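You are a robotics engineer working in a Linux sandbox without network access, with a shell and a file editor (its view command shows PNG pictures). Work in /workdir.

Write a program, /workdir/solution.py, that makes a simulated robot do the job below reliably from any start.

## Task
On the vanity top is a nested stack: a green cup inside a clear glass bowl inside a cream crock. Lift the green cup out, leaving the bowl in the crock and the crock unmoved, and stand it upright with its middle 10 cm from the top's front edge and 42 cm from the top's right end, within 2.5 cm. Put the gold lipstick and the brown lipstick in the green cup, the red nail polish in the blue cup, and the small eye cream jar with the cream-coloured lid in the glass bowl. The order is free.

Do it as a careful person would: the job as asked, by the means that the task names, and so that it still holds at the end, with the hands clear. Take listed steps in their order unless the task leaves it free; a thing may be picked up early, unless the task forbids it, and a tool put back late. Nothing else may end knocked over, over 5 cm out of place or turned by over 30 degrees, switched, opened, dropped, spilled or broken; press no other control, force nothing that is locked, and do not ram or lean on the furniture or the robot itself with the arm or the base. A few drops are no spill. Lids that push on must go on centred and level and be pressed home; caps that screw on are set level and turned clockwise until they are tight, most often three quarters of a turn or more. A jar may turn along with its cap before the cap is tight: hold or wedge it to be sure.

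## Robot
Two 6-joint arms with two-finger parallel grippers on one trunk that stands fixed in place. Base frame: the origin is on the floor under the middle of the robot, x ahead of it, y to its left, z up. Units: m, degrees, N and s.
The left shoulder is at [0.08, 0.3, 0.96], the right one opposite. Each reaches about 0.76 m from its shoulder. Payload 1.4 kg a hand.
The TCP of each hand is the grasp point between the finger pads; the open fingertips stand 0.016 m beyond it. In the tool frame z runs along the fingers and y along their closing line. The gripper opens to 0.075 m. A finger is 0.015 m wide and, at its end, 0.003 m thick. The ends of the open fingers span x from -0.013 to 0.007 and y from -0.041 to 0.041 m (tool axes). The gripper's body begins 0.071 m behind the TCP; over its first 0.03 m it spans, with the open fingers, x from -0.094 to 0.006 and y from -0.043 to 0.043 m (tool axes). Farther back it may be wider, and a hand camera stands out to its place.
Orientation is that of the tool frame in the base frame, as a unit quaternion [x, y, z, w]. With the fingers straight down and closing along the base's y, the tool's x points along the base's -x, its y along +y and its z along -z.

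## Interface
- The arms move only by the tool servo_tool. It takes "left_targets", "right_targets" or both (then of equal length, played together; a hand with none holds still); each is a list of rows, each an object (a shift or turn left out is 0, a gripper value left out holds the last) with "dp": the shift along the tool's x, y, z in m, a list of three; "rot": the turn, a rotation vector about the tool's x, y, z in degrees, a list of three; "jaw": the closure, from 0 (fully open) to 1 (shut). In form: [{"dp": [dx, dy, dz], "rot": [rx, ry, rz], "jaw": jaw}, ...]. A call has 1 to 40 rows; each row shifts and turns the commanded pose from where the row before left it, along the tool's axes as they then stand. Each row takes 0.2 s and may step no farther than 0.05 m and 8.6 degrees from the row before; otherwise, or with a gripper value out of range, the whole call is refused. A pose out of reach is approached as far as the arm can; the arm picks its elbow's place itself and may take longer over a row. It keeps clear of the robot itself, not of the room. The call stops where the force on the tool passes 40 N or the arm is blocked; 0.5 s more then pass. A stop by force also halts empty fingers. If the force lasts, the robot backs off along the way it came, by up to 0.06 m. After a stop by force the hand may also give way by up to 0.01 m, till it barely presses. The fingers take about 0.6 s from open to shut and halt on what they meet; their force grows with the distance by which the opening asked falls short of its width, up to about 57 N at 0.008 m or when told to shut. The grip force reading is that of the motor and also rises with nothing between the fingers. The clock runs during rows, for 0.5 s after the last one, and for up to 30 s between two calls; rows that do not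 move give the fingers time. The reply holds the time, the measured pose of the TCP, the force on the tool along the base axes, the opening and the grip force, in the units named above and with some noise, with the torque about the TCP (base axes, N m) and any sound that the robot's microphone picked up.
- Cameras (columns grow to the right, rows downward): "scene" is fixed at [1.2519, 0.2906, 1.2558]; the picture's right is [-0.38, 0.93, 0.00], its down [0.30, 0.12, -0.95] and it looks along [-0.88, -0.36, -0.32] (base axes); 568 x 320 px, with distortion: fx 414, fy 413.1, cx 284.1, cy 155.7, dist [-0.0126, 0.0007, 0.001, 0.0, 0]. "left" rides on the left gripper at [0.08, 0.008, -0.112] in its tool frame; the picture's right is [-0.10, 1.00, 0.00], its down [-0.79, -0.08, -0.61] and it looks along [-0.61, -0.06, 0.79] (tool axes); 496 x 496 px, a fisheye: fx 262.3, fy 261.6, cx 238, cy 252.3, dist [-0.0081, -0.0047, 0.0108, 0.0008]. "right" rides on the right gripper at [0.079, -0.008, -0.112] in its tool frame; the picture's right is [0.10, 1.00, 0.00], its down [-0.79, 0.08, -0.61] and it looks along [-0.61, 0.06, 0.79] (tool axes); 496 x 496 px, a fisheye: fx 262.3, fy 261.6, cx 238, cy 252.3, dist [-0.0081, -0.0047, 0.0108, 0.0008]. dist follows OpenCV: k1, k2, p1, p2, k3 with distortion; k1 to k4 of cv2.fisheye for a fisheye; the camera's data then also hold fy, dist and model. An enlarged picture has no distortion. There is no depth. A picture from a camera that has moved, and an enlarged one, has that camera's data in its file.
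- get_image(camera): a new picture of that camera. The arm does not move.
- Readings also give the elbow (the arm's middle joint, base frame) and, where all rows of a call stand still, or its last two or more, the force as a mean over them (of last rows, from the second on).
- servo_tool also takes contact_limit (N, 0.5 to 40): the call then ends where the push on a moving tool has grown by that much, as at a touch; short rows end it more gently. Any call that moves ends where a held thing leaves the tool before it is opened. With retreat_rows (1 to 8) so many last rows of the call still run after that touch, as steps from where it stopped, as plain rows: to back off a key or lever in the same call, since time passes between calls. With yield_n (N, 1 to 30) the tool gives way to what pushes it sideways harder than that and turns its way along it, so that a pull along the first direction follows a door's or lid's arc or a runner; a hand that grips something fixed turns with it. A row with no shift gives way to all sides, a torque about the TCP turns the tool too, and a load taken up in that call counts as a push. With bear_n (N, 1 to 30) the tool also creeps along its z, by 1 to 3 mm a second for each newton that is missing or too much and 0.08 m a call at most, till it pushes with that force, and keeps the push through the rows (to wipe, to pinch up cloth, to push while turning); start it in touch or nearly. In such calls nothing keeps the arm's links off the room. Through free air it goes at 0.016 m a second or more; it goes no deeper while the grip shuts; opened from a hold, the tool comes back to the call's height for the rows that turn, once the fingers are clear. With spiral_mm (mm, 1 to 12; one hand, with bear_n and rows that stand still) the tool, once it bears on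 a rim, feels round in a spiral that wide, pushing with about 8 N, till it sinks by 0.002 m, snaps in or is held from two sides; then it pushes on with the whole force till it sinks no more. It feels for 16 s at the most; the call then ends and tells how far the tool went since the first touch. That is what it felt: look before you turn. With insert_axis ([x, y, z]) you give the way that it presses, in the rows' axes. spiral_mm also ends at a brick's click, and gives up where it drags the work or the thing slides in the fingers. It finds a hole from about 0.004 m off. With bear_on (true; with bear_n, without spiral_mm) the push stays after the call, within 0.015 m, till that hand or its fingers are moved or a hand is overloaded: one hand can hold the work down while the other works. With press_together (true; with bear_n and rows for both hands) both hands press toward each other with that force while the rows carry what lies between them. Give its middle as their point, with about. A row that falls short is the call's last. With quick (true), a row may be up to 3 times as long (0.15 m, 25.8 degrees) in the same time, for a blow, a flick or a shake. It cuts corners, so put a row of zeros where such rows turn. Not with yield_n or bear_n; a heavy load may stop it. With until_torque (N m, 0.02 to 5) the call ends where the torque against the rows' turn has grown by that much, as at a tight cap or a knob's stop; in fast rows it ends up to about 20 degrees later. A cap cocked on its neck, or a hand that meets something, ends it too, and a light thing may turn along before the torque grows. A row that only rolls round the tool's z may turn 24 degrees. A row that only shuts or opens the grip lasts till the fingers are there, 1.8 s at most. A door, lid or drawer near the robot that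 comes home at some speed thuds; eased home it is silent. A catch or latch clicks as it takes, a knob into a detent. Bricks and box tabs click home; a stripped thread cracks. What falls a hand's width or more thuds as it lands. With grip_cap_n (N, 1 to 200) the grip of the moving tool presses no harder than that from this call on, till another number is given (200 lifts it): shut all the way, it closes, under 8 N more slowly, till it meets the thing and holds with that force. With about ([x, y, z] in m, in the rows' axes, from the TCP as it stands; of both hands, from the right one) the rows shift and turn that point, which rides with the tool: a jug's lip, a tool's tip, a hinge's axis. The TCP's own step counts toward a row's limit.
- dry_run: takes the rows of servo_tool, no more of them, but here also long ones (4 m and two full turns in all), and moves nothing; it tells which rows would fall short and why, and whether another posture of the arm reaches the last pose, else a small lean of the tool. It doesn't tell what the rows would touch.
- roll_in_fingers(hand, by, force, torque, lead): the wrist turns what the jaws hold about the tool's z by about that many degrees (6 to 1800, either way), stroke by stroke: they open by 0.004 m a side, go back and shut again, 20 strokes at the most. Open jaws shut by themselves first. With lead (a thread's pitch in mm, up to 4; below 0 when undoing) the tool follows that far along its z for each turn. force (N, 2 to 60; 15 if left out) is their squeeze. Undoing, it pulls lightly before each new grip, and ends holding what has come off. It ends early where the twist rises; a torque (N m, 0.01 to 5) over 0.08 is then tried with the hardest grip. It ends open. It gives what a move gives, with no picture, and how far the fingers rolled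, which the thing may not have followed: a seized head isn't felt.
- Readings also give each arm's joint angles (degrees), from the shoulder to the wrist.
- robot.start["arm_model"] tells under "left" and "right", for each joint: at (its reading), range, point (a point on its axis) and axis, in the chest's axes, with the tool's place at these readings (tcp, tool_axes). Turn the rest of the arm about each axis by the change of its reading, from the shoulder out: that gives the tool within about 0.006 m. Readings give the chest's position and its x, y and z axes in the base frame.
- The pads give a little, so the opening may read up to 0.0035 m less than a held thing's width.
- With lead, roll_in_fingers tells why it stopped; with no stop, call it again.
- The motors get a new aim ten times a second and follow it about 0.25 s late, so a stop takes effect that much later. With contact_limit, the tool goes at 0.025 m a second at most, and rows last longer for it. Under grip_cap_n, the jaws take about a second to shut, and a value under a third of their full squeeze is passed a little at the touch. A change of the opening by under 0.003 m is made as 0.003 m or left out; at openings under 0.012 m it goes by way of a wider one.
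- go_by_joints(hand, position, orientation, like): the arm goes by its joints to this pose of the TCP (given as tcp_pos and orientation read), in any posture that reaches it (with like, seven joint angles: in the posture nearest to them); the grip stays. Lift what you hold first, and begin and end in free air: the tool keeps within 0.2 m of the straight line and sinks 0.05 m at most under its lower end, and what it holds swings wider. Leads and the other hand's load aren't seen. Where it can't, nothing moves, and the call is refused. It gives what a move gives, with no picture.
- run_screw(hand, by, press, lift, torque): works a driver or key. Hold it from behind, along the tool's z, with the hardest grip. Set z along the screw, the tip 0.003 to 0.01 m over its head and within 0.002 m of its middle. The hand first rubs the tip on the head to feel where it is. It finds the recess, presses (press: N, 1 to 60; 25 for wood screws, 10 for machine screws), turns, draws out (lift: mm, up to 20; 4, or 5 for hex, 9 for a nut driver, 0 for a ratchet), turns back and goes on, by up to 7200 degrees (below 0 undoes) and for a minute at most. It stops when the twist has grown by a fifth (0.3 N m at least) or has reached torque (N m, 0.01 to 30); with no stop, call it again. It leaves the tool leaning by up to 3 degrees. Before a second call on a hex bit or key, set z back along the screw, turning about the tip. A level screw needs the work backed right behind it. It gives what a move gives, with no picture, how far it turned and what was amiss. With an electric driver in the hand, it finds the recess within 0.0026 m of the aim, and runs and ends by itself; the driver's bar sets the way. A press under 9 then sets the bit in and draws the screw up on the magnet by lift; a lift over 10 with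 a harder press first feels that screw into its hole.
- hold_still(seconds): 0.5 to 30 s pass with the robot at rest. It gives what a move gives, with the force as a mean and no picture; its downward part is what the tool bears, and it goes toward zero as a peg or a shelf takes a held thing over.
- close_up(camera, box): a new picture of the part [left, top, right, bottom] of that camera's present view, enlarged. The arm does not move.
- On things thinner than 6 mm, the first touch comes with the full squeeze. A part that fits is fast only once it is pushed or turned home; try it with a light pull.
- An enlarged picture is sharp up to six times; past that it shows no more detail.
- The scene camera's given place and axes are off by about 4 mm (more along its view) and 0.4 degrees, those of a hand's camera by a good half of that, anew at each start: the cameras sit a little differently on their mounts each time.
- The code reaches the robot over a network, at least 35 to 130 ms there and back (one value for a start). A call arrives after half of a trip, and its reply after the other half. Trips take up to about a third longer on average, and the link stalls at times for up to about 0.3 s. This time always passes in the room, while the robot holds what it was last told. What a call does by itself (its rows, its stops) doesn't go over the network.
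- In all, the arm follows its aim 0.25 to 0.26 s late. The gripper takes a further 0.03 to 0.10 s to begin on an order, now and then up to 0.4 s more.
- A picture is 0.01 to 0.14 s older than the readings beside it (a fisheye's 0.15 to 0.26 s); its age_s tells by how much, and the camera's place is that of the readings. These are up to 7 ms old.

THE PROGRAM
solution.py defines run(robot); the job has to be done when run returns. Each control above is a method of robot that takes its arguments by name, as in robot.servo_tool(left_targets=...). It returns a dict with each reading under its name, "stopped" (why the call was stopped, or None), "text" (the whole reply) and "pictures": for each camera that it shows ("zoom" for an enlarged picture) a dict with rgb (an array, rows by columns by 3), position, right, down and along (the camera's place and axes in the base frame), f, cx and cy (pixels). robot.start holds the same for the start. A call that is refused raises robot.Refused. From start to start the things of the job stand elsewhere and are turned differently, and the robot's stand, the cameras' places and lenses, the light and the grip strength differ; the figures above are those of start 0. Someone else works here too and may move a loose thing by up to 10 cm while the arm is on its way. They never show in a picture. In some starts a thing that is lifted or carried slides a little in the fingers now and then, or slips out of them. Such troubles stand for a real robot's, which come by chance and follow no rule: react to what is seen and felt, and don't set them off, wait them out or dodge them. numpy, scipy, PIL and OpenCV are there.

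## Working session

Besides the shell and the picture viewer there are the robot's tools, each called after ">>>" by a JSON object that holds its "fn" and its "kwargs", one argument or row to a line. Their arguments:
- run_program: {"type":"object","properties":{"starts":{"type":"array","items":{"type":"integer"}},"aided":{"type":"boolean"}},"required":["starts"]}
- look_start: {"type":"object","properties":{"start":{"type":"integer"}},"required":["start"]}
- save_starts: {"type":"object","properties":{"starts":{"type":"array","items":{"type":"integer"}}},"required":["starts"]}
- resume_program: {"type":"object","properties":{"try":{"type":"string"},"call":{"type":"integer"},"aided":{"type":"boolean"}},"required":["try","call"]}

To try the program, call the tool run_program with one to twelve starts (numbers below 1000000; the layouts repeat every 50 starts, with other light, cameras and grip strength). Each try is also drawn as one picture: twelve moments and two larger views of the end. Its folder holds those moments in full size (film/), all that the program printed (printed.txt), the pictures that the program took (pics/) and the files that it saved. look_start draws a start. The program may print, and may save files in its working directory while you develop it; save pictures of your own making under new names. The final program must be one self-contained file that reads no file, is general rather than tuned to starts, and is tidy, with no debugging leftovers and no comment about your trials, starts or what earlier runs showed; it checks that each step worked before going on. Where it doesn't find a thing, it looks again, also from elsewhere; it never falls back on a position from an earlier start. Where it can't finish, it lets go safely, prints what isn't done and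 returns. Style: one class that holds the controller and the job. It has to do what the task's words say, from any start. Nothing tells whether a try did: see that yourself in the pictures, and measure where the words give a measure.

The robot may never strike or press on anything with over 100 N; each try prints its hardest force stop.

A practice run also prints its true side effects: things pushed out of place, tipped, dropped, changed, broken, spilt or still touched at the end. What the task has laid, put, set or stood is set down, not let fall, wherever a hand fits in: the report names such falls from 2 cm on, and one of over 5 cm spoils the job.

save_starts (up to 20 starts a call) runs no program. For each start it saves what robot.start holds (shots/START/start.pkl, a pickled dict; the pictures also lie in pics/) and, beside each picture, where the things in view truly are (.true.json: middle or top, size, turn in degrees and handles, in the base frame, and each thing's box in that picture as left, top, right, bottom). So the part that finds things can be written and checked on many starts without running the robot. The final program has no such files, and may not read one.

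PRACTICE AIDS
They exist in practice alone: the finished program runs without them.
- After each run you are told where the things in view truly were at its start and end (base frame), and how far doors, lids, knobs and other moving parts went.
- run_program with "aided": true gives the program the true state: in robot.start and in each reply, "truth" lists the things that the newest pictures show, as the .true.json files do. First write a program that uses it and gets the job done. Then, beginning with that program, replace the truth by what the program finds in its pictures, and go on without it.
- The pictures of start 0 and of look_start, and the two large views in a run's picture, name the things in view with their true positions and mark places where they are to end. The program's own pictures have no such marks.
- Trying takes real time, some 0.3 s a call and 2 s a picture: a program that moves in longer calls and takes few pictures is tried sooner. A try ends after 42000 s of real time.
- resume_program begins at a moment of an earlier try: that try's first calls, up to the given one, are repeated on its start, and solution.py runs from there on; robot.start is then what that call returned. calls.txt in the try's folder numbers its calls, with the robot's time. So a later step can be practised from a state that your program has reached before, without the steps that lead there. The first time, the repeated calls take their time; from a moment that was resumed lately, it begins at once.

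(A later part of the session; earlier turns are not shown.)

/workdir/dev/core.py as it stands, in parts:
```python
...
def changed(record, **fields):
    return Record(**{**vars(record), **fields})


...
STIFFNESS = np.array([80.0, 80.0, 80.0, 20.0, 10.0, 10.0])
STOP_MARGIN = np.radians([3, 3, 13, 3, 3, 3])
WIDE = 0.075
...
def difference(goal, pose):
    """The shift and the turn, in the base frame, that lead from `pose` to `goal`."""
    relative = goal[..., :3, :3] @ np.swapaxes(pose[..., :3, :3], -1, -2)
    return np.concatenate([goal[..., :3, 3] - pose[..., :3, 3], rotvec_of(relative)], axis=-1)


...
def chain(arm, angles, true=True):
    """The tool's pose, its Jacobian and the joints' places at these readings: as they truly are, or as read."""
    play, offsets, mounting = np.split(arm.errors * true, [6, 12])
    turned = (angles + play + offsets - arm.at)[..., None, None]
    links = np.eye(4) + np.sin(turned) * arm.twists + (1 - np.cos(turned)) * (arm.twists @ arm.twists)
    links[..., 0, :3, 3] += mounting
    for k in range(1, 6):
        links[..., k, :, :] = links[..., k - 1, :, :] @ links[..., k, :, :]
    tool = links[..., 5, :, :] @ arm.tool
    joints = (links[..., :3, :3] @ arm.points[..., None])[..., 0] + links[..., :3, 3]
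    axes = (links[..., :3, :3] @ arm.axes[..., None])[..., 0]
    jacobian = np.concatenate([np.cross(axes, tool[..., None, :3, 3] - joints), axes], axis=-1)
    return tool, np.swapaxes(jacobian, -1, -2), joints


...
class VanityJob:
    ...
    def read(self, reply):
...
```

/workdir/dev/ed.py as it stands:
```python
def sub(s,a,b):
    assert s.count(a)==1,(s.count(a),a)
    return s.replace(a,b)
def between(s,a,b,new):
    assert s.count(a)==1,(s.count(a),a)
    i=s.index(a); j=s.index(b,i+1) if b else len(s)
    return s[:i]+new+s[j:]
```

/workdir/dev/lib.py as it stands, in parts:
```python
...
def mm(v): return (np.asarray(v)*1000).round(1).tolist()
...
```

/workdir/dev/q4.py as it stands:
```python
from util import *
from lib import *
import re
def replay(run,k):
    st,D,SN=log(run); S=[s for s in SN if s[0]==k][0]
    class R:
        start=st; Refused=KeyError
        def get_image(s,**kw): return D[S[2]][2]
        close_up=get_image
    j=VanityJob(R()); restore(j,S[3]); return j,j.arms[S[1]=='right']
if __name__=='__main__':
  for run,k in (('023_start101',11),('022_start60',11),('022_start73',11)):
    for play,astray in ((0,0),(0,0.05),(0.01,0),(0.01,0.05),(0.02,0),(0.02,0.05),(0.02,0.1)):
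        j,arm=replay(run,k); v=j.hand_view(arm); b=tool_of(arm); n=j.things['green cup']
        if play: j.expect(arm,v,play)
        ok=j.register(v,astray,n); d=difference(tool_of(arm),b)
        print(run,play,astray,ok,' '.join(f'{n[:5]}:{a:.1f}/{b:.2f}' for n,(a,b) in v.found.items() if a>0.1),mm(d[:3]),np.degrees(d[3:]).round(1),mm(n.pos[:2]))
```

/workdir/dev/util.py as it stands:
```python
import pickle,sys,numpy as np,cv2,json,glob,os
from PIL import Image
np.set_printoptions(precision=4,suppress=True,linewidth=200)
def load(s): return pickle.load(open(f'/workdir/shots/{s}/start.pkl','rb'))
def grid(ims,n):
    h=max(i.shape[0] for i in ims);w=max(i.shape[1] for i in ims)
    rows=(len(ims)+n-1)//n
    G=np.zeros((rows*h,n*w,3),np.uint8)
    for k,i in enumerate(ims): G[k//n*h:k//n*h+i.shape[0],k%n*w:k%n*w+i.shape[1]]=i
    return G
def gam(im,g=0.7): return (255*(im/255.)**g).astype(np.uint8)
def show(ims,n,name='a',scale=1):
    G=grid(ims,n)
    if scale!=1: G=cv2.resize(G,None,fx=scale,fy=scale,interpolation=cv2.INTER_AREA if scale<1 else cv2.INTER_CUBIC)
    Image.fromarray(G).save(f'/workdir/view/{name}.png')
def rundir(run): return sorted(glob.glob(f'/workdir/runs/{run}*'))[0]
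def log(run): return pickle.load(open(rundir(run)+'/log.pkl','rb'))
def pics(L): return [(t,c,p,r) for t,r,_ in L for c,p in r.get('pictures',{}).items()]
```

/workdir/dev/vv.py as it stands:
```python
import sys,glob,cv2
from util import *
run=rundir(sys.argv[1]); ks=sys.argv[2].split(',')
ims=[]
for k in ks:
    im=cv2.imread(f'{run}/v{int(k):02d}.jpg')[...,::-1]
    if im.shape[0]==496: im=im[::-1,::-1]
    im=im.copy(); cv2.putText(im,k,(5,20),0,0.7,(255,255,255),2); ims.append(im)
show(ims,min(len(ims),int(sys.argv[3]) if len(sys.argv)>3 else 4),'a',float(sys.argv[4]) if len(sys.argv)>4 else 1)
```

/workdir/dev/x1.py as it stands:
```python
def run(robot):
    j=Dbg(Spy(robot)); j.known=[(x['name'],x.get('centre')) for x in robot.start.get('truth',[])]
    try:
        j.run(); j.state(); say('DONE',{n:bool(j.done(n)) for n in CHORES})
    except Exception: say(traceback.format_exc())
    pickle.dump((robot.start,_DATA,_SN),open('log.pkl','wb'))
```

```bash
cd /workdir/dev; python sm.py 024; for s in 106 110; do echo == $s; grep -v "^  drive\|^ settle\|^  jaws" ../runs/024_start$s/log.txt | sed -n '/PLAN green/,/PLAN gold/p' | cut -c1-230; done
```

```text
== 024_start105 152 calls
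 cup-goal 73:-7,2/2 74:-4,4/4 76:-2,6 121:-1,5
  {'salt crocck': [0, 0], 'rinse cupup': [0, 0]} tilts {'eye r': (1, 0.881), 'lips0': (3, 0.902), 'naile': (0, 0.864), 'lips1': (1, 0.881)}
  believed cup-goal [[-26.0, -214.0], [1.0, 4.0], [0.0, 3.0], [1.0, 2.0], [1.0, 4.0]] goal err [-12.   0.]
    EVENTS ['slip green cup']
    EVENT dropped at call 47
    MISHAP pick call 47 the right arm stopped: the held thing left the tool
    account 1 [] missing ['green cup'] 0.1 s
  plans 
== 024_start106 149 calls
 cup-goal 60:-3,1/3 62:-2,2/1 117:-3,2
  {'salt crocck': [0, 0], 'rinse cupup': [1, -1]} tilts {'eye r': (46, 0.871), 'lips0': (26, 0.887), 'naile': (0, 0.864), 'lips1': (0, 0.883)}
  believed cup-goal [[2.0, 6.0], [1.0, 2.0], [-1.0, 4.0], [-0.0, 4.0]] goal err [ -5. -10.]
    EVENTS ['slip green cup']
    DOUBT ['brown lipstick']
    EVENT dropped at call 48
    MISHAP pick call 48 the right arm stopped: the held thing left the tool
    look 28 call 106 left  FAIL crock:0.6/0.99 green:0.9/0.59 ('green cup', [625.5, 71.4]) jump [0.0, 0.0, 0.0]
    look 29 call 106 left ROUGH FAIL crock:0.6/1.00 green:0.9/0.59 ('green cup', [625.5, 71.4]) jump [0.0, 0.0, 0.0]
    look 30 call 106 left ROUGH FAIL crock:0.6/1.00 green:0.9/0.60 ('green cup', [625.5, 71.4]) jump [0.0, 0.1, -0.1]
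    MISHAP put call 106 the green cup is not where it was
  plans 
== 024_start107 164 calls
 cup-goal 84:-5,4/3 85:-4,4/4 86:-3,4/3 87:-1,3
  {'salt crocck': [0, 0], 'rinse cupup': [3, 0]} tilts {'eye r': (16, 0.872), 'lips0': (24, 0.888), 'naile': (0, 0.864), 'lips1': (1, 0.884)}
  believed cup-goal [[-27.0, -216.0], [0.0, 1.0], [0.0, 1.0], [2.0, 0.0], [-0.0, 2.0]] goal err [-1. -4.]
    EVENTS ['slip green cup']
    EVENT dropped at call 72
    MISHAP pick call 72 the left arm stopped: the held thing left the tool
  plans 
== 024_start110 173 calls
 cup-goal 91:-2,4/4 92:-1,4/4 94:1,3
  {'salt crocck': [0, 0], 'rinse cupup': [-1, 0]} tilts {'eye r': (11, 0.878), 'lips0': (8, 0.892), 'naile': (0, 0.864), 'lips1': (1, 0.877)}
  believed cup-goal [[-25.0, -216.0], [-20.0, -224.0], [4.0, 2.0], [5.0, 3.0], [6.0, -0.0], [3.0, 3.0]] goal err [1. 5.]
    EVENTS ['slip green cup']
    look 11 call 41 left  FAIL crock:1.0/0.51 green:0.4/0.06 blue :0.2/0.48 gold :0.2/0.14 jar:0.3/0.93 ('green cup', [708.6, -26.9]) jump [0.0, 0.0, 0.0]
    look 12 call 41 left ROUGH FAIL crock:1.0/0.52 green:0.4/0.06 blue :0.2/0.48 gold :0.2/0.13 jar:0.3/0.94 ('green cup', [708.6, -26.9]) jump [0.0, 0.0, 0.0]
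    MISHAP pick call 48 something is in the way of the left hand
    EVENT dropped at call 64
    MISHAP pick call 64 the left arm stopped: the held thing left the tool
    account 1 [] missing ['green cup'] 0.1 s
  plans 
== 024_start113 159 calls
 cup-goal 78:-8,4/3 79:-4,3/4 80:-7,2/3 81:-3,2/4 82:-4,3/4 83:-1,2
  {'salt crocck': [0, 0], 'rinse cupup': [-2, 0]} tilts {'eye r': (8, 0.88), 'lips0': (26, 0.89), 'naile': (0, 0.864), 'lips1': (0, 0.877)}
  believed cup-goal [[-23.0, -216.0], [3.0, 2.0], [3.0, 2.0], [4.0, 0.0], [0.0, 3.0]] goal err [-1. -2.]
    EVENTS ['slip green cup']
    EVENT dropped at call 53
    MISHAP pick call 53 the left arm stopped: the held thing left the tool
    account 1 [] missing ['green cup'] 0.2 s
  plans 
== 024_start123 161 calls
 cup-goal 78:-6,3/3 80:-5,3/3 81:-3,4/4 82:-2,4/4 83:0,3
  {'salt crocck': [0, 0], 'rinse cupup': [-7, 0]} tilts {'eye r': (2, 0.88), 'lips0': (23, 0.89), 'naile': (0, 0.864), 'lips1': (2, 0.88)}
  believed cup-goal [[-28.0, -218.0], [2.0, 2.0], [2.0, 2.0], [2.0, 1.0], [1.0, 3.0]] goal err [-0.  2.]
    EVENTS ['slip green cup']
    DOUBT ['brown lipstick']
    EVENT dropped at call 52
    MISHAP pick call 52 the left arm stopped: the held thing left the tool
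    account 1 [] missing ['green cup'] 0.3 s
  plans 
== 106
PLAN green cup right 3.8 [62.     0.077 -0.     0.     0.   ] 1.5 [-15.      0.      0.     -0.003   0.   ] 2.0 s
look 11 call 39 right  ok crock:0.8/0.89 green:0.4/0.88 blue :0.3/0.65 gold :0.5/0.98 jar:0.5/0.96 ('green cup', [600.3, -144.8]) jump [-0.1, 3.2, -4.3]
look 12 call 41 right  ok crock:0.8/0.96 green:0.5/0.87 blue :0.2/0.83 gold :0.3/1.00 jar:0.3/0.93 ('green cup', [600.6, -144.5]) jump [0.3, 0.9, -1.4]
EVENT dropped at call 48
MISHAP pick call 48 the right arm stopped: the held thing left the tool
look 13 call 51 scene  ok crock:1.0/0.88 blue :0.8/0.58 gold :0.8/0.99 brown:1.0/1.00 jar:0.5/0.98 
   truth [('tumbler', [0.588, -0.139, 0.98], 3)]
look 14 call 52 right  ok crock:0.5/0.87 gold :0.1/1.00  jump [-0.7, -0.0, -1.9]
   hold 0.9686972711559181 pad [1.4, 102.5] pitch 63.5 y -1.5 centre [584.9, -149.0, 980.0] w 0.0682
 way 1.3 [15.     0.     0.    -0.003  0.   ]
look 15 call 54 right  ok gold :0.2/1.00  jump [1.2, -2.4, -5.1]
   hold None pad [1.4, 102.5] pitch 63.5 y -1.5 centre [623.1, 63.4, 929.9] w 0.0682
   truth [('tumbler', [0.626, 0.073, 0.93], 1)]
 way 1.3 [15.     0.     0.    -0.003  0.   ]
look 16 call 58 right  ok gold :0.2/1.00  jump [0.5, -0.8, -3.1]
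   hold None pad [1.4, 102.5] pitch 63.5 y -1.5 centre [622.8, 66.0, 918.8] w 0.0682
   truth [('tumbler', [0.626, 0.075, 0.919], 2)]
look 17 call 66 right  ok crock:0.6/0.93 green:0.6/0.83 gold :0.4/1.00 brown:0.6/0.89 jar:0.5/0.93  jump [1.0, -2.3, 3.6]
   truth [('tumbler', [0.627, 0.08, 0.908], 0)]
MAP {'crock': [599.9, -144.6], 'green': [625.6, 74.0], 'blue ': [469.6, -233.7], 'nail ': [469.4, -234.3], 'gold ': [527.5, 13.3], 'brown': [405.8, -109.6], 'jar': [484.1, -58.7]} goal [624.1, 68.2]
PLAN gold lipstick left 2.2 [46.     0.061  0.     0.     0.   ] 8.2 [0.    7.    0.    0.015 5.   ] 8.9 s
== 110
PLAN green cup left 26.8 [78.     0.077  0.     0.    10.   ] 10.4 [ 0.    -6.     0.    -0.003  0.   ] 1.1 s
look 11 call 41 left  FAIL crock:1.0/0.51 green:0.4/0.06 blue :0.2/0.48 gold :0.2/0.14 jar:0.3/0.93 ('green cup', [708.6, -26.9]) jump [0.0, 0.0, 0.0]
   truth [('tumbler', [0.707, -0.028, 0.919], 0)]
look 12 call 41 left ROUGH FAIL crock:1.0/0.52 green:0.4/0.06 blue :0.2/0.48 gold :0.2/0.13 jar:0.3/0.94 ('green cup', [708.6, -26.9]) jump [0.0, 0.0, 0.0]
look 13 call 41 left ROUGH ok crock:0.9/0.93 green:0.3/0.76 blue :0.3/0.92 gold :0.2/1.00 jar:0.4/0.99 ('green cup', [710.3, -26.9]) jump [-1.3, -3.2, -16.2]
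look 14 call 43 left  ok crock:0.9/0.97 green:0.3/0.72 blue :0.1/1.00 jar:0.1/0.95 ('green cup', [710.0, -27.3]) jump [-0.2, -0.4, -5.3]
MISHAP pick call 48 something is in the way of the left hand
look 15 call 51 left  ok crock:0.8/0.75 green:0.6/0.97 blue :1.0/0.94 gold :0.3/1.00 brown:0.5/1.00 jar:0.5/0.73  jump [-0.2, -1.6, 2.5]
   truth [('glass ble', [0.707, -0.029, 0.891], 0)]
MAP {'crock': [708.8, -26.7], 'green': [709.3, -26.7], 'blue ': [570.5, -140.6], 'nail ': [570.3, -141.8], 'gold ': [637.0, 131.3], 'brown': [515.2, 9.1], 'jar': [594.2, 58.3]} goal [734.3, 189.1]
PLAN green cup left 26.3 [74.     0.077  0.     0.    10.   ] 3.4 [ 0.    -3.     0.    -0.003  0.   ] 1.2 s
look 16 call 54 left  ok crock:1.0/0.90 green:0.4/0.96 blue :0.6/0.95 gold :0.2/0.17 jar:0.3/0.81 ('green cup', [707.8, -29.0]) jump [0.8, 2.7, -6.8]
look 17 call 56 left  ok crock:0.9/0.98 green:0.4/0.93 blue :0.5/0.85 jar:0.1/0.76 ('green cup', [709.6, -29.8]) jump [0.3, 1.8, -3.9]
EVENT dropped at call 64
MISHAP pick call 64 the left arm stopped: the held thing left the tool
look 18 call 69 left  ok crock:1.0/0.75 blue :1.0/0.97 gold :0.3/1.00 brown:0.5/1.00 jar:0.4/0.91  jump [1.7, 0.4, 2.1]
   truth [('tumbler', [0.703, -0.023, 0.93], 21), ('glass ble', [0.707, -0.028, 0.891], 0)]
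account 1 [] missing ['green cup'] 0.1 s
look 19 call 71 scene  ok crock:1.0/0.87 blue :0.9/0.95 gold :0.7/1.00 brown:1.0/1.00 jar:0.4/1.00 
account 2 [('green cup', [714.7, -35.2, 885.3], 21, None, [1.35, 0.92])] missing [] 1.0 s
MAP {'crock': [709.6, -26.3], 'green': [714.7, -35.2], 'blue ': [570.9, -139.8], 'nail ': [571.5, -141.4], 'gold ': [637.9, 130.5], 'brown': [516.3, 8.7], 'jar': [594.8, 58.5]} goal [735.1, 188.8]
PLAN green cup left 10.6 [58.     0.077 -3.     0.    10.   ] 2.7 [ 0.     0.    12.    -0.003  0.   ] 0.9 s
look 20 call 74 left  ok crock:0.9/0.90 green:0.5/0.95 blue :0.7/0.87 gold :0.3/0.11 jar:0.5/0.88 ('green cup', [712.9, -35.3]) jump [0.3, 2.6, -4.4]
look 21 call 76 left  ok crock:1.0/0.94 green:0.4/1.00 blue :0.4/0.90 gold :0.1/0.66 jar:0.2/0.91 ('green cup', [714.7, -36.7]) jump [0.4, 1.5, -2.9]
look 22 call 85 left  ok crock:0.6/0.94 blue :0.2/0.97  jump [-1.6, -3.3, -3.6]
   hold 0.9833296397458272 pad [0.4, 77.2] pitch 60.9 y 1.5 centre [706.4, -26.5, 1001.3] w 0.0705
   truth [('tumbler', [0.704, -0.029, 1.002], 31)]
 way 1.7 [ 0.     0.     0.    -0.003  0.   ]
look 23 call 87 left  ok crock:0.4/0.98 gold :0.1/0.89  jump [-0.2, -1.0, -0.4]
   hold 0.961711653451814 pad [0.9, 77.3] pitch 61.7 y 1.1 centre [737.0, 187.7, 955.3] w 0.0705
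   truth [('tumbler', [0.735, 0.185, 0.954], 5)]
 way 1.4 [ 0.     0.     0.    -0.003  0.   ]
look 24 call 90 left  ok crock:0.4/0.95 gold :0.3/0.98  jump [0.6, -1.9, -2.4]
   hold 0.9299684446997282 pad [1.1, 77.2] pitch 61.7 y 1.3 centre [736.4, 187.5, 924.6] w 0.0705
   truth [('tumbler', [0.733, 0.186, 0.925], 4)]
look 25 call 97 left  ok crock:0.9/0.77 green:0.6/0.97 gold :0.3/1.00 brown:1.0/1.00 jar:0.5/0.85  jump [-2.0, 1.1, 4.9]
   truth [('tumbler', [0.736, 0.187, 0.908], 0)]
MAP {'crock': [709.8, -26.3], 'green': [740.1, 190.3], 'blue ': [572.8, -140.2], 'nail ': [572.8, -141.0], 'gold ': [638.8, 129.4], 'brown': [517.4, 8.5], 'jar': [596.0, 57.7]} goal [736.0, 188.4]
PLAN gold lipstick left 2.5 [54.     0.061  0.     0.     0.   ] 9.8 [ 0.     7.    12.     0.015  5.   ] 3.5 s
```

```bash
cd /workdir/dev; sed -n '/PLAN green/,/MISHAP/p' ../runs/024_start110/log.txt | head -40 | cut -c1-230; python vv.py 024_start110 13,14,16,17 2 1
```

```text
PLAN green cup left 26.8 [78.     0.077  0.     0.    10.   ] 10.4 [ 0.    -6.     0.    -0.003  0.   ] 1.1 s
  drive 38 r err(tool) [-1.0, 0.8, 0.2] dq [-47.4, -43.1, 43.3, -10.1, -1.4, 88.3] eq [0.11, 0.28, -0.32, 0.14, -0.13, -0.1] load 0.0 F [2.0, 0.2, 2.6]
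  jaws 39 0.075 -> 0.075 0.1
  drive 40 l err(tool) [-2.6, -1.6, -0.5] dq [57.5, 68.7, -40.3, -71.3, 46.9, 19.4] eq [0.1, -0.12, 0.14, -0.75, 0.01, 0.06] load 0.0 F [-0.1, -0.4, 1.4]
look 11 call 41 left  FAIL crock:1.0/0.51 green:0.4/0.06 blue :0.2/0.48 gold :0.2/0.14 jar:0.3/0.93 ('green cup', [708.6, -26.9]) jump [0.0, 0.0, 0.0]
   truth [('tumbler', [0.707, -0.028, 0.919], 0)]
look 12 call 41 left ROUGH FAIL crock:1.0/0.52 green:0.4/0.06 blue :0.2/0.48 gold :0.2/0.13 jar:0.3/0.94 ('green cup', [708.6, -26.9]) jump [0.0, 0.0, 0.0]
look 13 call 41 left ROUGH ok crock:0.9/0.93 green:0.3/0.76 blue :0.3/0.92 gold :0.2/1.00 jar:0.4/0.99 ('green cup', [710.3, -26.9]) jump [-1.3, -3.2, -16.2]
  drive 42 l err(tool) [1.3, -1.4, 0.0] dq [-2.0, 6.4, -13.8, 6.6, -1.0, -0.6] eq [0.08, 0.17, -0.0, -0.24, -0.1, -0.03] load 0.0 F [-7.1, 3.6, -0.7]
look 14 call 43 left  ok crock:0.9/0.97 green:0.3/0.72 blue :0.1/1.00 jar:0.1/0.95 ('green cup', [710.0, -27.3]) jump [-0.2, -0.4, -5.3]
  drive 44 l err(tool) [-2.6, -0.8, 0.5] dq [0.0, 0.0, 0.0, -0.4, 0.3, 0.0] eq [0.03, 0.3, -0.8, 0.04, 0.11, -0.29] load 0.0 F [-8.1, 3.8, 0.5]
  drive 45 l err(tool) [0.2, -0.0, -0.5] dq [0.0, 0.0, 0.0, 0.7, -0.0, 0.0] eq [0.05, 0.13, -0.49, 0.74, 0.11, 0.0] load 0.0 F [-7.0, 5.4, 0.6]
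 settle 2 [0.4, -0.0, 0.5] [0.6 0.1 0.2]
  drive 46 l err(tool) [5.5, -2.1, 0.8] dq [-1.5, 11.5, -20.7, 7.5, -1.6, -0.9] eq [0.14, 1.62, -2.22, 0.86, -0.04, -0.13] load 0.0 F [-3.8, 1.6, 0.3]
  drive 47 l err(tool) [-8.2, -1.5, -0.6] dq [0.0, 0.0, 0.0, -1.3, 1.2, 0.0] eq [0.04, -0.21, -0.51, -0.5, -0.01, 0.01] load 0.0 F [-4.3, 2.1, 0.7]
  drive 48 l err(tool) [12.8, 0.2, 1.0] dq [-0.2, -1.4, 2.7, 1.0, -1.1, 0.1] eq [0.06, 1.46, -1.51, 1.95, 0.03, 0.18] load 0.0 F [5.0, -3.1, -3.2]
MISHAP pick call 48 something is in the way of the left hand
PLAN green cup left 26.3 [74.     0.077  0.     0.    10.   ] 3.4 [ 0.    -3.     0.    -0.003  0.   ] 1.2 s
  jaws 52 0.075 -> 0.075 0.1
  drive 53 l err(tool) [1.8, -0.6, 0.7] dq [-6.2, 16.3, 23.3, -66.7, -16.7, 92.6] eq [0.06, 0.18, -0.17, 0.32, 0.02, -0.15] load 0.0 F [-5.6, 2.2, 1.1]
look 16 call 54 left  ok crock:1.0/0.90 green:0.4/0.96 blue :0.6/0.95 gold :0.2/0.17 jar:0.3/0.81 ('green cup', [707.8, -29.0]) jump [0.8, 2.7, -6.8]
  drive 55 l err(tool) [0.2, 0.7, 0.3] dq [1.7, 6.2, -11.2, 3.4, 1.3, 1.1] eq [-0.08, 0.11, 0.05, -0.4, -0.21, -0.03] load 0.0 F [-8.1, 2.5, 1.2]
look 17 call 56 left  ok crock:0.9/0.98 green:0.4/0.93 blue :0.5/0.85 jar:0.1/0.76 ('green cup', [709.6, -29.8]) jump [0.3, 1.8, -3.9]
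  drive 57 l err(tool) [-1.4, 0.3, -0.2] dq [0.0, 0.0, 0.0, -0.8, -0.6, 0.0] eq [-0.02, 0.08, -0.49, 0.43, -0.04, -0.09] load 0.0 F [-4.7, 2.6, -0.4]
 settle 1 [-1.6, 0.3, -1.2] [-0.6 -0.7 -0.7]
  drive 58 l err(tool) [0.4, 1.3, 0.1] dq [1.4, 13.2, -24.8, 12.3, 2.1, 0.4] eq [-0.06, 0.2, -0.27, -0.02, 0.15, -0.01] load 0.0 F [-0.2, 1.4, 1.4]
  drive 59 l err(tool) [0.3, 0.7, 0.2] dq [0.0, 0.0, 0.0, -0.0, -0.5, 0.0] eq [-0.01, 0.33, -0.64, 0.32, 0.15, 0.01] load 0.0 F [-2.7, 1.0, 0.4]
 settle 1 [0.3, 0.7, 0.3] [-0.1 -0.1 -0.1]
  jaws 60 0.0 -> 0.0705 22.9
  drive 61 l err(tool) [31.1, 3.0, 3.8] dq [-0.3, -7.9, 11.6, -9.9, -0.7, 2.6] eq [-0.12, 1.42, 0.89, 1.75, 0.82, -0.57] load 2.91 F [3.1, -1.0, -3.0]
EVENT dropped at call 64
MISHAP pick call 64 the left arm stopped: the held thing left the tool
PLAN green cup left 10.6 [58.     0.077 -3.     0.    10.   ] 2.7 [ 0.     0.    12.    -0.003  0.   ] 0.9 s
  jaws 72 0.075 -> 0.075 0.1
  drive 73 l err(tool) [-0.8, -0.6, -0.9] dq [35.1, 61.1, -26.8, -79.3, -28.9, 3.8] eq [0.01, -0.29, 0.19, 0.22, 0.13, 0.3] load 0.0 F [-0.8, 0.0, 1.8]
look 20 call 74 left  ok crock:0.9/0.90 green:0.5/0.95 blue :0.7/0.87 gold :0.3/0.11 jar:0.5/0.88 ('green cup', [712.9, -35.3]) jump [0.3, 2.6, -4.4]
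  drive 75 l err(tool) [-0.1, 1.4, -0.5] dq [1.4, 5.4, -8.9, 1.9, 1.0, 1.2] eq [-0.11, -0.01, 0.13, -0.28, 0.06, -0.0] load 0.0 F [-7.0, 2.6, -1.1]
look 21 call 76 left  ok crock:1.0/0.94 green:0.4/1.00 blue :0.4/0.90 gold :0.1/0.66 jar:0.2/0.91 ('green cup', [714.7, -36.7]) jump [0.4, 1.5, -2.9]
  drive 77 l err(tool) [-2.4, 1.0, 0.0] dq [0.0, 0.0, 0.0, -0.8, -0.8, 0.0] eq [-0.03, 0.0, -0.39, 0.18, 0.13, -0.0] load 0.0 F [-3.4, 0.9, 1.1]
  drive 78 l err(tool) [2.1, -0.9, -0.1] dq [0.0, 0.0, 0.0, 0.7, -0.2, 0.0] eq [0.01, 0.07, -0.12, 0.63, -0.21, -0.01] load 0.0 F [-7.2, 2.1, 0.5]
```

View /workdir/view/a.png

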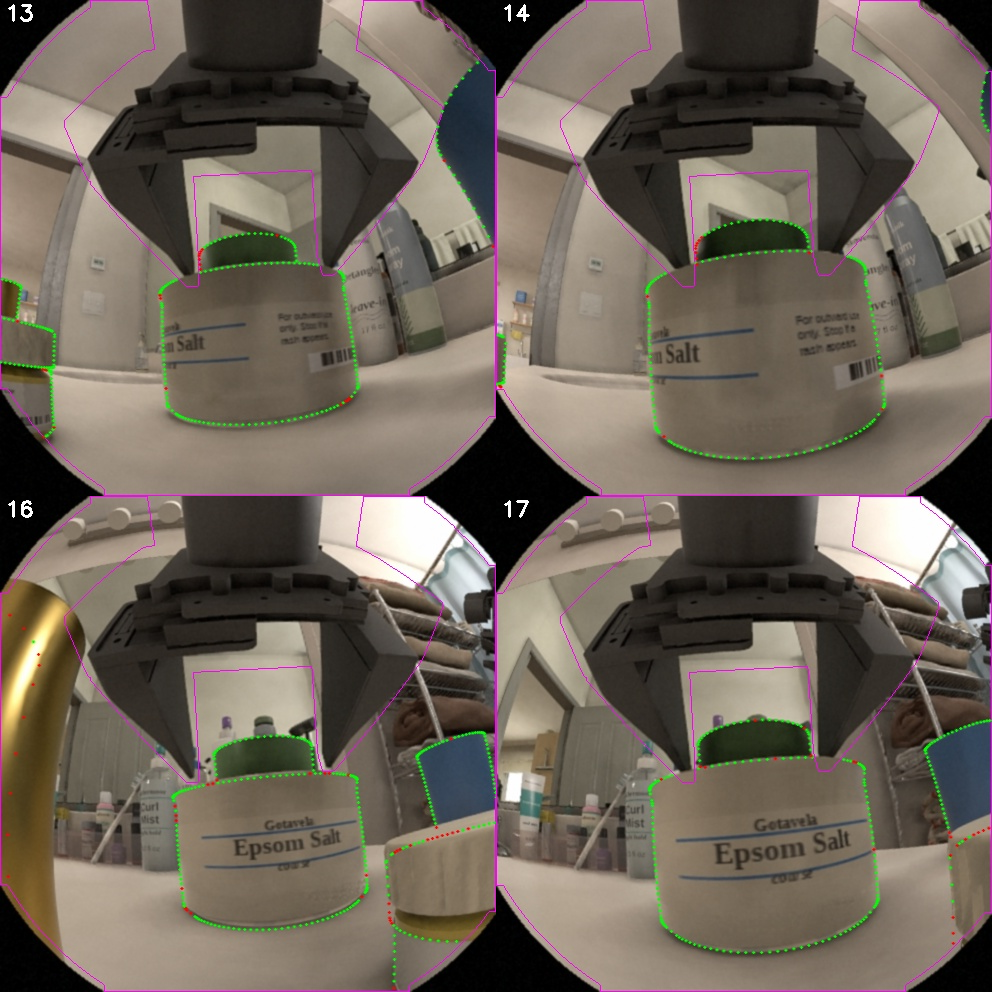

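```bash
cd /workdir/dev; cat > q7.py <<'E'
from q4 import *
import re
rows=[]
for d in sorted(glob.glob('/workdir/runs/02[234]_*')):
    run=os.path.basename(d); st,D,SN=log(run)
    L={}
    for l in open(d+'/log.txt'):
        m=re.match(r"look (\d+) call (\d+) (left|right) (?:ROUGH)? ?(ok|FAIL)(.*)jump",l)
        if m:
            f=[(float(a),float(b)) for a,b in re.findall(r':([\d.]+)/([\d.]+)',m[5])]
            L[int(m[2])]=(m[4],sum(a*(b>0.7) for a,b in f))
    for (k,name,n,S),(k2,_,_,S2) in zip(SN,SN[1:]):
        if name=='scene' or L.get(n+1,('x',))[0]!='ok' or L[n+1][1]<1.0 or k<5: continue
        a0=S['arms'][name=='right']; a1=S2['arms'][name=='right']
        if not np.allclose(a1.seen_at,a0.angles): continue
        T=chain(a1,a0.angles)[0]@a1.lens
        rows.append((run,name,a0.angles,T,a1,a0.load,k))
pickle.dump(rows,open('q7.pkl','wb')); print(len(rows))
E
python q7.py; cat > q8.py <<'E'
from q4 import *
rows=pickle.load(open('q7.pkl','rb'))
groups=sorted({r[:2] for r in rows}); G={g:i for i,g in enumerate(groups)}
W=np.array([1,1,1,.2,.2,.2])*1000
base={}
for r in rows: base[r[:2]]=r[4]
def feats(kind,arm,q,load):
    t,J,jo=chain(arm,q,true=False); ax=J[3:].T
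    lev=lambda p: np.cross(ax,p-jo)[:,2]
    F=[]
    E=np.eye(6)
    if 'w' in kind: F+=[E[j]*lev(jo[4])[j] for j in (1,2,3)]
    if 't' in kind: F+=[E[j]*J[2,j] for j in (1,2,3,4)]
    if 'e' in kind: F+=[E[1]*lev(jo[2])[1]]
    if 'q' in kind: F+=[E[j]*q[j] for j in range(6)]
    if 'l' in kind: F+=[E[j]*J[2,j]*load for j in (1,2,3,4)]
    return np.array(F).reshape(-1,6).T
for kind in ('','t','w','we','te','twe','q','tq','tl','twel','tweql'):
    A=[];b=[]
    for run,name,q,T,a1,load,k in rows:
        a=base[run,name]; a=changed(a,errors=np.r_[np.zeros(6),a.errors[6:]])
        t,J,_=chain(a,q); e=difference(T@np.linalg.inv(a.lens),t)
        C=np.zeros((6,9*len(G))); C[:,9*G[run,name]:9*G[run,name]+9]=np.c_[J,np.eye(6,3)]
        A.append(np.c_[J@feats(kind,a,q,load),C]*W[:,None]); b.append(e*W)
    A=np.vstack(A); b=np.concatenate(b); nf=A.shape[1]-9*len(G)
    reg=np.r_[[1e-3]*nf,np.tile([1/.05]*6+[1/.005]*3,len(G))]*1.5
    x=np.linalg.lstsq(np.vstack([A,np.diag(reg)]),np.r_[b,0*reg],rcond=None)[0]; r=(b-A@x).reshape(-1,6)
    print(kind.ljust(6),r.std(0).round(2),np.abs(r[:,2]).max().round(1),x[:nf].round(3))
E
python q8.py
```

```text
667
       [1.24 1.43 2.07 0.8  0.99 0.72] 7.6 []
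t      [1.09 1.31 1.81 0.82 0.91 0.69] 7.1 [-0.038 -0.03   0.079 -0.038]
w      [1.11 1.38 1.6  0.79 0.85 0.71] 6.0 [-0.042 -0.151  0.13 ]
we     [1.12 1.36 1.57 0.78 0.83 0.71] 6.3 [-0.128 -0.068  0.112  0.096]
te     [1.08 1.32 1.81 0.83 0.92 0.69] 6.9 [-0.024 -0.048  0.089 -0.038 -0.018]
twe    [1.11 1.31 1.57 0.8  0.81 0.69] 6.3 [-0.082 -0.104 -0.17  -0.035  0.033  0.045 -0.037  0.086]
q      [1.08 1.19 1.12 0.7  0.69 0.64] 5.0 [-0.003  0.023  0.015 -0.    -0.01  -0.   ]
tq     [1.05 1.14 1.05 0.68 0.7  0.67] 3.9 [-0.026  0.004  0.021  0.067 -0.004  0.015  0.014 -0.    -0.017 -0.   ]
tl     [1.09 1.3  1.78 0.83 0.91 0.7 ] 6.9 [-0.034 -0.029  0.075 -0.025 -0.003 -0.001  0.006 -0.146]
twel   [1.11 1.3  1.55 0.8  0.8  0.7 ] 6.4 [-0.077 -0.12  -0.169 -0.037  0.038  0.039 -0.024  0.081  0.001 -0.002  0.017 -0.14 ]
tweql  [1.04 1.13 1.01 0.69 0.7  0.67] 3.9 [ 0.014  0.008 -0.036 -0.034  0.016  0.01   0.065  0.103 -0.004  0.039  0.015  0.001 -0.016 -0.     0.004 -0.015  0.014 -0.051]
```

```bash
cd /workdir/dev; cat > q9.py <<'E'
from q4 import *
rows=pickle.load(open('q7.pkl','rb'))
groups=sorted({r[:2] for r in rows})
W=np.array([1,1,1,.2,.2,.2])*1000
base={}
for r in rows: base[r[:2]]=r[4]
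q0=np.radians([0,50,70,0,90,0])
def solveg(g,kind):
    A=[];b=[]
    for run,name,q,T,a1,load,k in rows:
        if (run,name)!=g: continue
        a=base[run,name]; a=changed(a,errors=np.r_[np.zeros(6),a.errors[6:]])
        t,J,jo=chain(a,q); e=difference(T@np.linalg.inv(a.lens),t)
        F={'q':J*(q-q0),'t':J*J[2]*2,'none':J*0,'s':J*np.sin(q-q0)}[kind]
        A.append(np.c_[F,J,np.eye(6,3)]*W[:,None]); b.append(e*W)
    A=np.vstack(A); b=np.concatenate(b)
    reg=np.r_[[1/.03]*6,[1/.05]*6+[1/.005]*3]*1.5
    x=np.linalg.lstsq(np.vstack([A,np.diag(reg)]),np.r_[b,0*reg],rcond=None)[0]
    return x,(b-A@x).reshape(-1,6),a.errors[6:]
for kind in ('none','t','q'):
    X=[];R=[]
    for g in groups:
        x,r,e=solveg(g,kind); R.append(r)
        if len(r)>10:
            X.append(x[:6])
            if kind=='q': print(g,len(r),x[:6].round(3),np.degrees(x[6:12]+e[:6]).round(1),mm(x[12:]+e[6:]))
    print(kind,np.vstack(R).std(0),np.mean(X,0),np.std(X,0))
E
python q9.py
```

```text
none [1.2383 1.4254 2.0718 0.7975 0.9909 0.7158] [0. 0. 0. 0. 0. 0.] [0. 0. 0. 0. 0. 0.]
t [0.9913 1.2983 1.6269 0.7298 0.7848 0.684 ] [ 0.     -0.0176 -0.0053  0.0186 -0.0069  0.0033] [0.     0.0155 0.0266 0.0187 0.0166 0.0063]
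('022_start60', 'left') 27 [-0.009  0.031  0.02   0.003 -0.011  0.001] [ 1.2  0.6 -1.1 -0.8  3.1 -0.5] [-9.8, 0.1, 0.3]
('022_start60', 'right') 12 [-0.001  0.031  0.014  0.01  -0.003 -0.002] [-0.5 -0.4  1.3  1.  -1.3  5. ] [3.0, -1.7, -1.2]
('022_start68', 'left') 23 [ 0.     0.015  0.011 -0.006 -0.02   0.   ] [-0.1  0.8 -2.   5.8  0.3  0.3] [4.0, -0.0, -5.3]
('022_start68', 'right') 34 [ 0.007  0.016  0.01  -0.003  0.004 -0.   ] [-0.2  0.6 -0.8  2.7 -0.  -1.2] [-2.3, -0.8, -0.8]
('022_start73', 'left') 32 [ 0.009  0.02   0.007 -0.011 -0.006  0.001] [ 0.4  0.9 -2.   0.7  2.5  3. ] [-8.4, -1.2, 3.8]
('022_start73', 'right') 11 [-0.014  0.025  0.006 -0.005 -0.024 -0.005] [ 0.1 -0.5  1.3  1.3  0.9  1.6] [1.4, 2.4, 2.6]
('022_start77', 'left') 15 [-0.005  0.016  0.014 -0.003 -0.029 -0.002] [ 0.3  1.1 -1.4  2.7 -0.2 -4.4] [0.5, -0.1, 0.8]
('022_start77', 'right') 11 [ 0.002  0.029  0.013  0.003 -0.022  0.   ] [ 0.7 -0.2  1.1 -3.5  2.7  1.3] [-16.4, -0.0, 4.6]
('022_start79', 'left') 15 [-0.008  0.019  0.012 -0.007 -0.022  0.002] [ 0.6  0.6 -1.2  1.3  1.1 -2.1] [-5.0, -0.6, -0.9]
('022_start79', 'right') 11 [ 0.001  0.024  0.009  0.015 -0.011 -0.002] [-0.1  1.  -0.2  2.4 -0.1  1.8] [4.1, -3.7, 2.0]
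('022_start82', 'left') 15 [-0.009  0.01   0.014 -0.005 -0.018 -0.001] [ 0.7  1.4 -2.3  3.7 -0.7 -4.2] [-1.3, -1.8, -2.4]
('022_start82', 'right') 11 [0.004 0.033 0.012 0.004 0.    0.   ] [0.5 0.4 0.2 3.2 3.2 5.5] [2.0, -8.6, -0.8]
('022_start84', 'left') 15 [-0.013  0.025  0.023  0.    -0.02  -0.001] [ 1.4  2.  -2.7  2.6  3.2 -0.5] [0.3, -4.3, 0.4]
('022_start84', 'right') 12 [ 0.011  0.042  0.016  0.009 -0.006 -0.001] [ 0.7 -0.5  0.7 -1.5  2.  -3.2] [-3.0, -7.0, -1.7]
('022_start85', 'left') 15 [-0.01   0.03   0.027 -0.014 -0.003  0.004] [ 0.1  2.3 -3.2  6.1  1.5 -0.7] [6.6, -0.0, -4.8]
('022_start85', 'right') 12 [-0.008  0.007  0.004 -0.01  -0.008 -0.001] [ 0.9  0.8 -0.7  1.3  0.6  1.5] [0.2, -3.9, 2.4]
('023_start100', 'left') 15 [-0.008  0.011  0.01  -0.007 -0.023 -0.003] [ 0.5  1.1 -1.5  3.6 -0.8 -1.4] [6.6, -3.1, -2.9]
('023_start100', 'right') 12 [-0.001  0.023  0.015  0.007 -0.004  0.001] [ 0.3  0.3 -0.7  0.9  0.7 -3.5] [-3.3, -7.8, -1.7]
('023_start101', 'left') 16 [ 0.015  0.018  0.019  0.    -0.005 -0.   ] [-0.6  0.6 -0.4  0.9 -0.9 -0.4] [-1.1, 4.7, 3.6]
('023_start102', 'left') 12 [-0.008  0.011  0.011 -0.    -0.01   0.001] [ 0.4  0.2 -0.4  1.6 -0.8  0.1] [-1.4, -7.3, -0.9]
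('023_start102', 'right') 15 [ 0.005  0.038  0.023  0.008 -0.018 -0.001] [ 0.  -0.2  0.5 -0.1  1.4  1.4] [-7.3, -8.8, -0.9]
('023_start103', 'left') 12 [-0.011  0.022  0.017  0.005  0.003  0.003] [ 0.8  0.4 -0.3  0.6  0.5  1.1] [-6.5, -7.8, -0.1]
('023_start103', 'right') 15 [-0.005  0.031  0.022  0.01  -0.018  0.   ] [-0.2  0.4 -0.6  3.1  1.2 -1.6] [-3.4, -5.4, -4.3]
('023_start104', 'left') 11 [-0.014  0.028  0.022 -0.01  -0.016  0.001] [-0.   0.5 -1.1  2.1 -1.4  3.3] [-3.9, -4.0, -2.1]
('023_start104', 'right') 14 [-0.006  0.015  0.011  0.001 -0.013 -0.001] [ 0.9  1.3 -1.4  4.9  2.9 -1.4] [6.9, -9.9, -3.9]
('023_start60', 'left') 15 [-0.001  0.032  0.02  -0.003 -0.013  0.002] [ 1.3  0.7 -2.1  0.1  3.2 -0.1] [-10.5, 2.7, -2.8]
('023_start60', 'right') 21 [ 0.004  0.021  0.01  -0.003  0.004 -0.001] [-0.4 -0.3  0.1  2.2 -1.1  5.1] [2.2, -3.6, -3.9]
('023_start68', 'left') 12 [-0.009  0.023  0.016 -0.005 -0.013 -0.002] [ 0.2  1.3 -2.8  6.2  0.3  0.3] [2.9, 1.6, -6.8]
('023_start68', 'right') 12 [-0.006  0.026  0.016  0.003 -0.018 -0.   ] [ 0.2  0.6 -0.6  2.6  0.3 -1.1] [-2.4, -0.7, 0.1]
('023_start73', 'left') 13 [ 0.019  0.024 -0.001 -0.022 -0.017 -0.001] [ 0.1 -2.   0.7  0.9  2.   3. ] [1.0, -2.9, -6.6]
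('023_start73', 'right') 14 [-0.011  0.029  0.017  0.006 -0.018 -0.001] [ 0.6  1.4 -1.4  1.7  1.1  2.2] [-1.8, -3.8, 2.3]
('024_start105', 'left') 12 [-0.004  0.01   0.007 -0.006 -0.019  0.001] [ 0.5 -0.1  0.2  2.4  0.8 -1.5] [-3.9, -4.8, 0.3]
('024_start105', 'right') 18 [-0.008  0.023  0.013 -0.002 -0.017 -0.001] [-0.6  0.5 -1.2  5.5 -2.2  0.9] [2.5, -7.1, -7.2]
('024_start106', 'left') 13 [-0.007  0.006  0.006 -0.006  0.001 -0.   ] [-0.3 -0.1 -0.1  1.1 -1.3 -0.1] [-2.8, -9.1, -1.1]
('024_start106', 'right') 15 [-0.014  0.017  0.016  0.001 -0.026  0.   ] [ 0.7  1.  -1.2  3.3  0.8 -1.2] [4.1, -12.3, -0.3]
('024_start107', 'left') 16 [-0.019  0.021  0.015  0.01   0.003 -0.   ] [ 1.2  1.8 -2.1  2.4  0.3 -4. ] [1.8, -0.7, -1.3]
('024_start107', 'right') 18 [-0.004  0.031  0.019  0.01  -0.011 -0.   ] [-0.2  0.5 -0.6  0.5 -0.3 -1.2] [-5.4, -6.0, -0.8]
('024_start110', 'left') 20 [-0.002  0.016  0.012 -0.004 -0.014  0.   ] [ 0.9  0.9 -1.9 -0.3  2.9  0. ] [-9.6, 1.8, 0.4]
('024_start110', 'right') 12 [-0.015  0.025  0.011  0.006 -0.011 -0.002] [ 0.3  0.2  0.3  1.5 -1.2  5. ] [5.1, -5.2, 0.3]
('024_start113', 'left') 16 [-0.011  0.022  0.017 -0.001 -0.025 -0.003] [ 0.8  1.1 -2.  -0.2  0.6 -1.7] [-8.9, 0.7, -1.7]
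('024_start113', 'right') 12 [-0.013  0.033  0.017  0.008 -0.013 -0.002] [ 1.2  0.  -0.1  1.   2.  -0.7] [2.8, -5.2, -2.5]
('024_start123', 'left') 18 [ 0.006  0.014  0.002 -0.013 -0.005  0.002] [ 0.9 -0.6 -0.1 -0.2  2.7  3.3] [-4.0, 1.0, -1.0]
('024_start123', 'right') 11 [-0.007  0.03   0.015  0.002 -0.013 -0.002] [ 0.6  0.4 -0.5  1.9  1.4  2.6] [1.9, -2.3, -1.6]
q [0.9198 1.0766 0.9287 0.6249 0.6004 0.5964] [-0.0041  0.0226  0.0137 -0.0006 -0.0123 -0.0004] [0.0084 0.0083 0.0058 0.0076 0.0087 0.0017]
```

```bash
cd /workdir/dev; python - <<'E'
from ed import *
s=open('mot.py').read()
s=sub(s,"STOP_MARGIN = ","# the share by which each joint truly turns farther than it reads, as the arm stretches out and droops\nFLEX = np.array([0.0, 0.026, 0.016, 0.0, -0.012, 0.0])\nSTOP_MARGIN = ")
s=sub(s,"    turned = (angles + play + offsets - arm.at)[..., None, None]\n","    turned = ((angles - arm.at) * (1 + FLEX * true) + play + offsets)[..., None, None]\n")
open('mot.py','w').write(s)
E
./build.sh x1.py; awk 'length>120 {print FILENAME":"FNR": "length}' vis.py mot.py job.py | wc -l; python -m pyflakes core.py 2>&1 | head; python -m pycodestyle --version; which flake8 ruff black pylint
```

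```text
24
python3.13: No module named pyflakes
python3.13: No module named pycodestyle
which: no flake8 in (/usr/local/sbin:/usr/local/bin:/usr/sbin:/usr/bin:/sbin:/bin)
which: no ruff in (/usr/local/sbin:/usr/local/bin:/usr/sbin:/usr/bin:/sbin:/bin)
which: no black in (/usr/local/sbin:/usr/local/bin:/usr/sbin:/usr/bin:/sbin:/bin)
which: no pylint in (/usr/local/sbin:/usr/local/bin:/usr/sbin:/usr/bin:/sbin:/bin)
```

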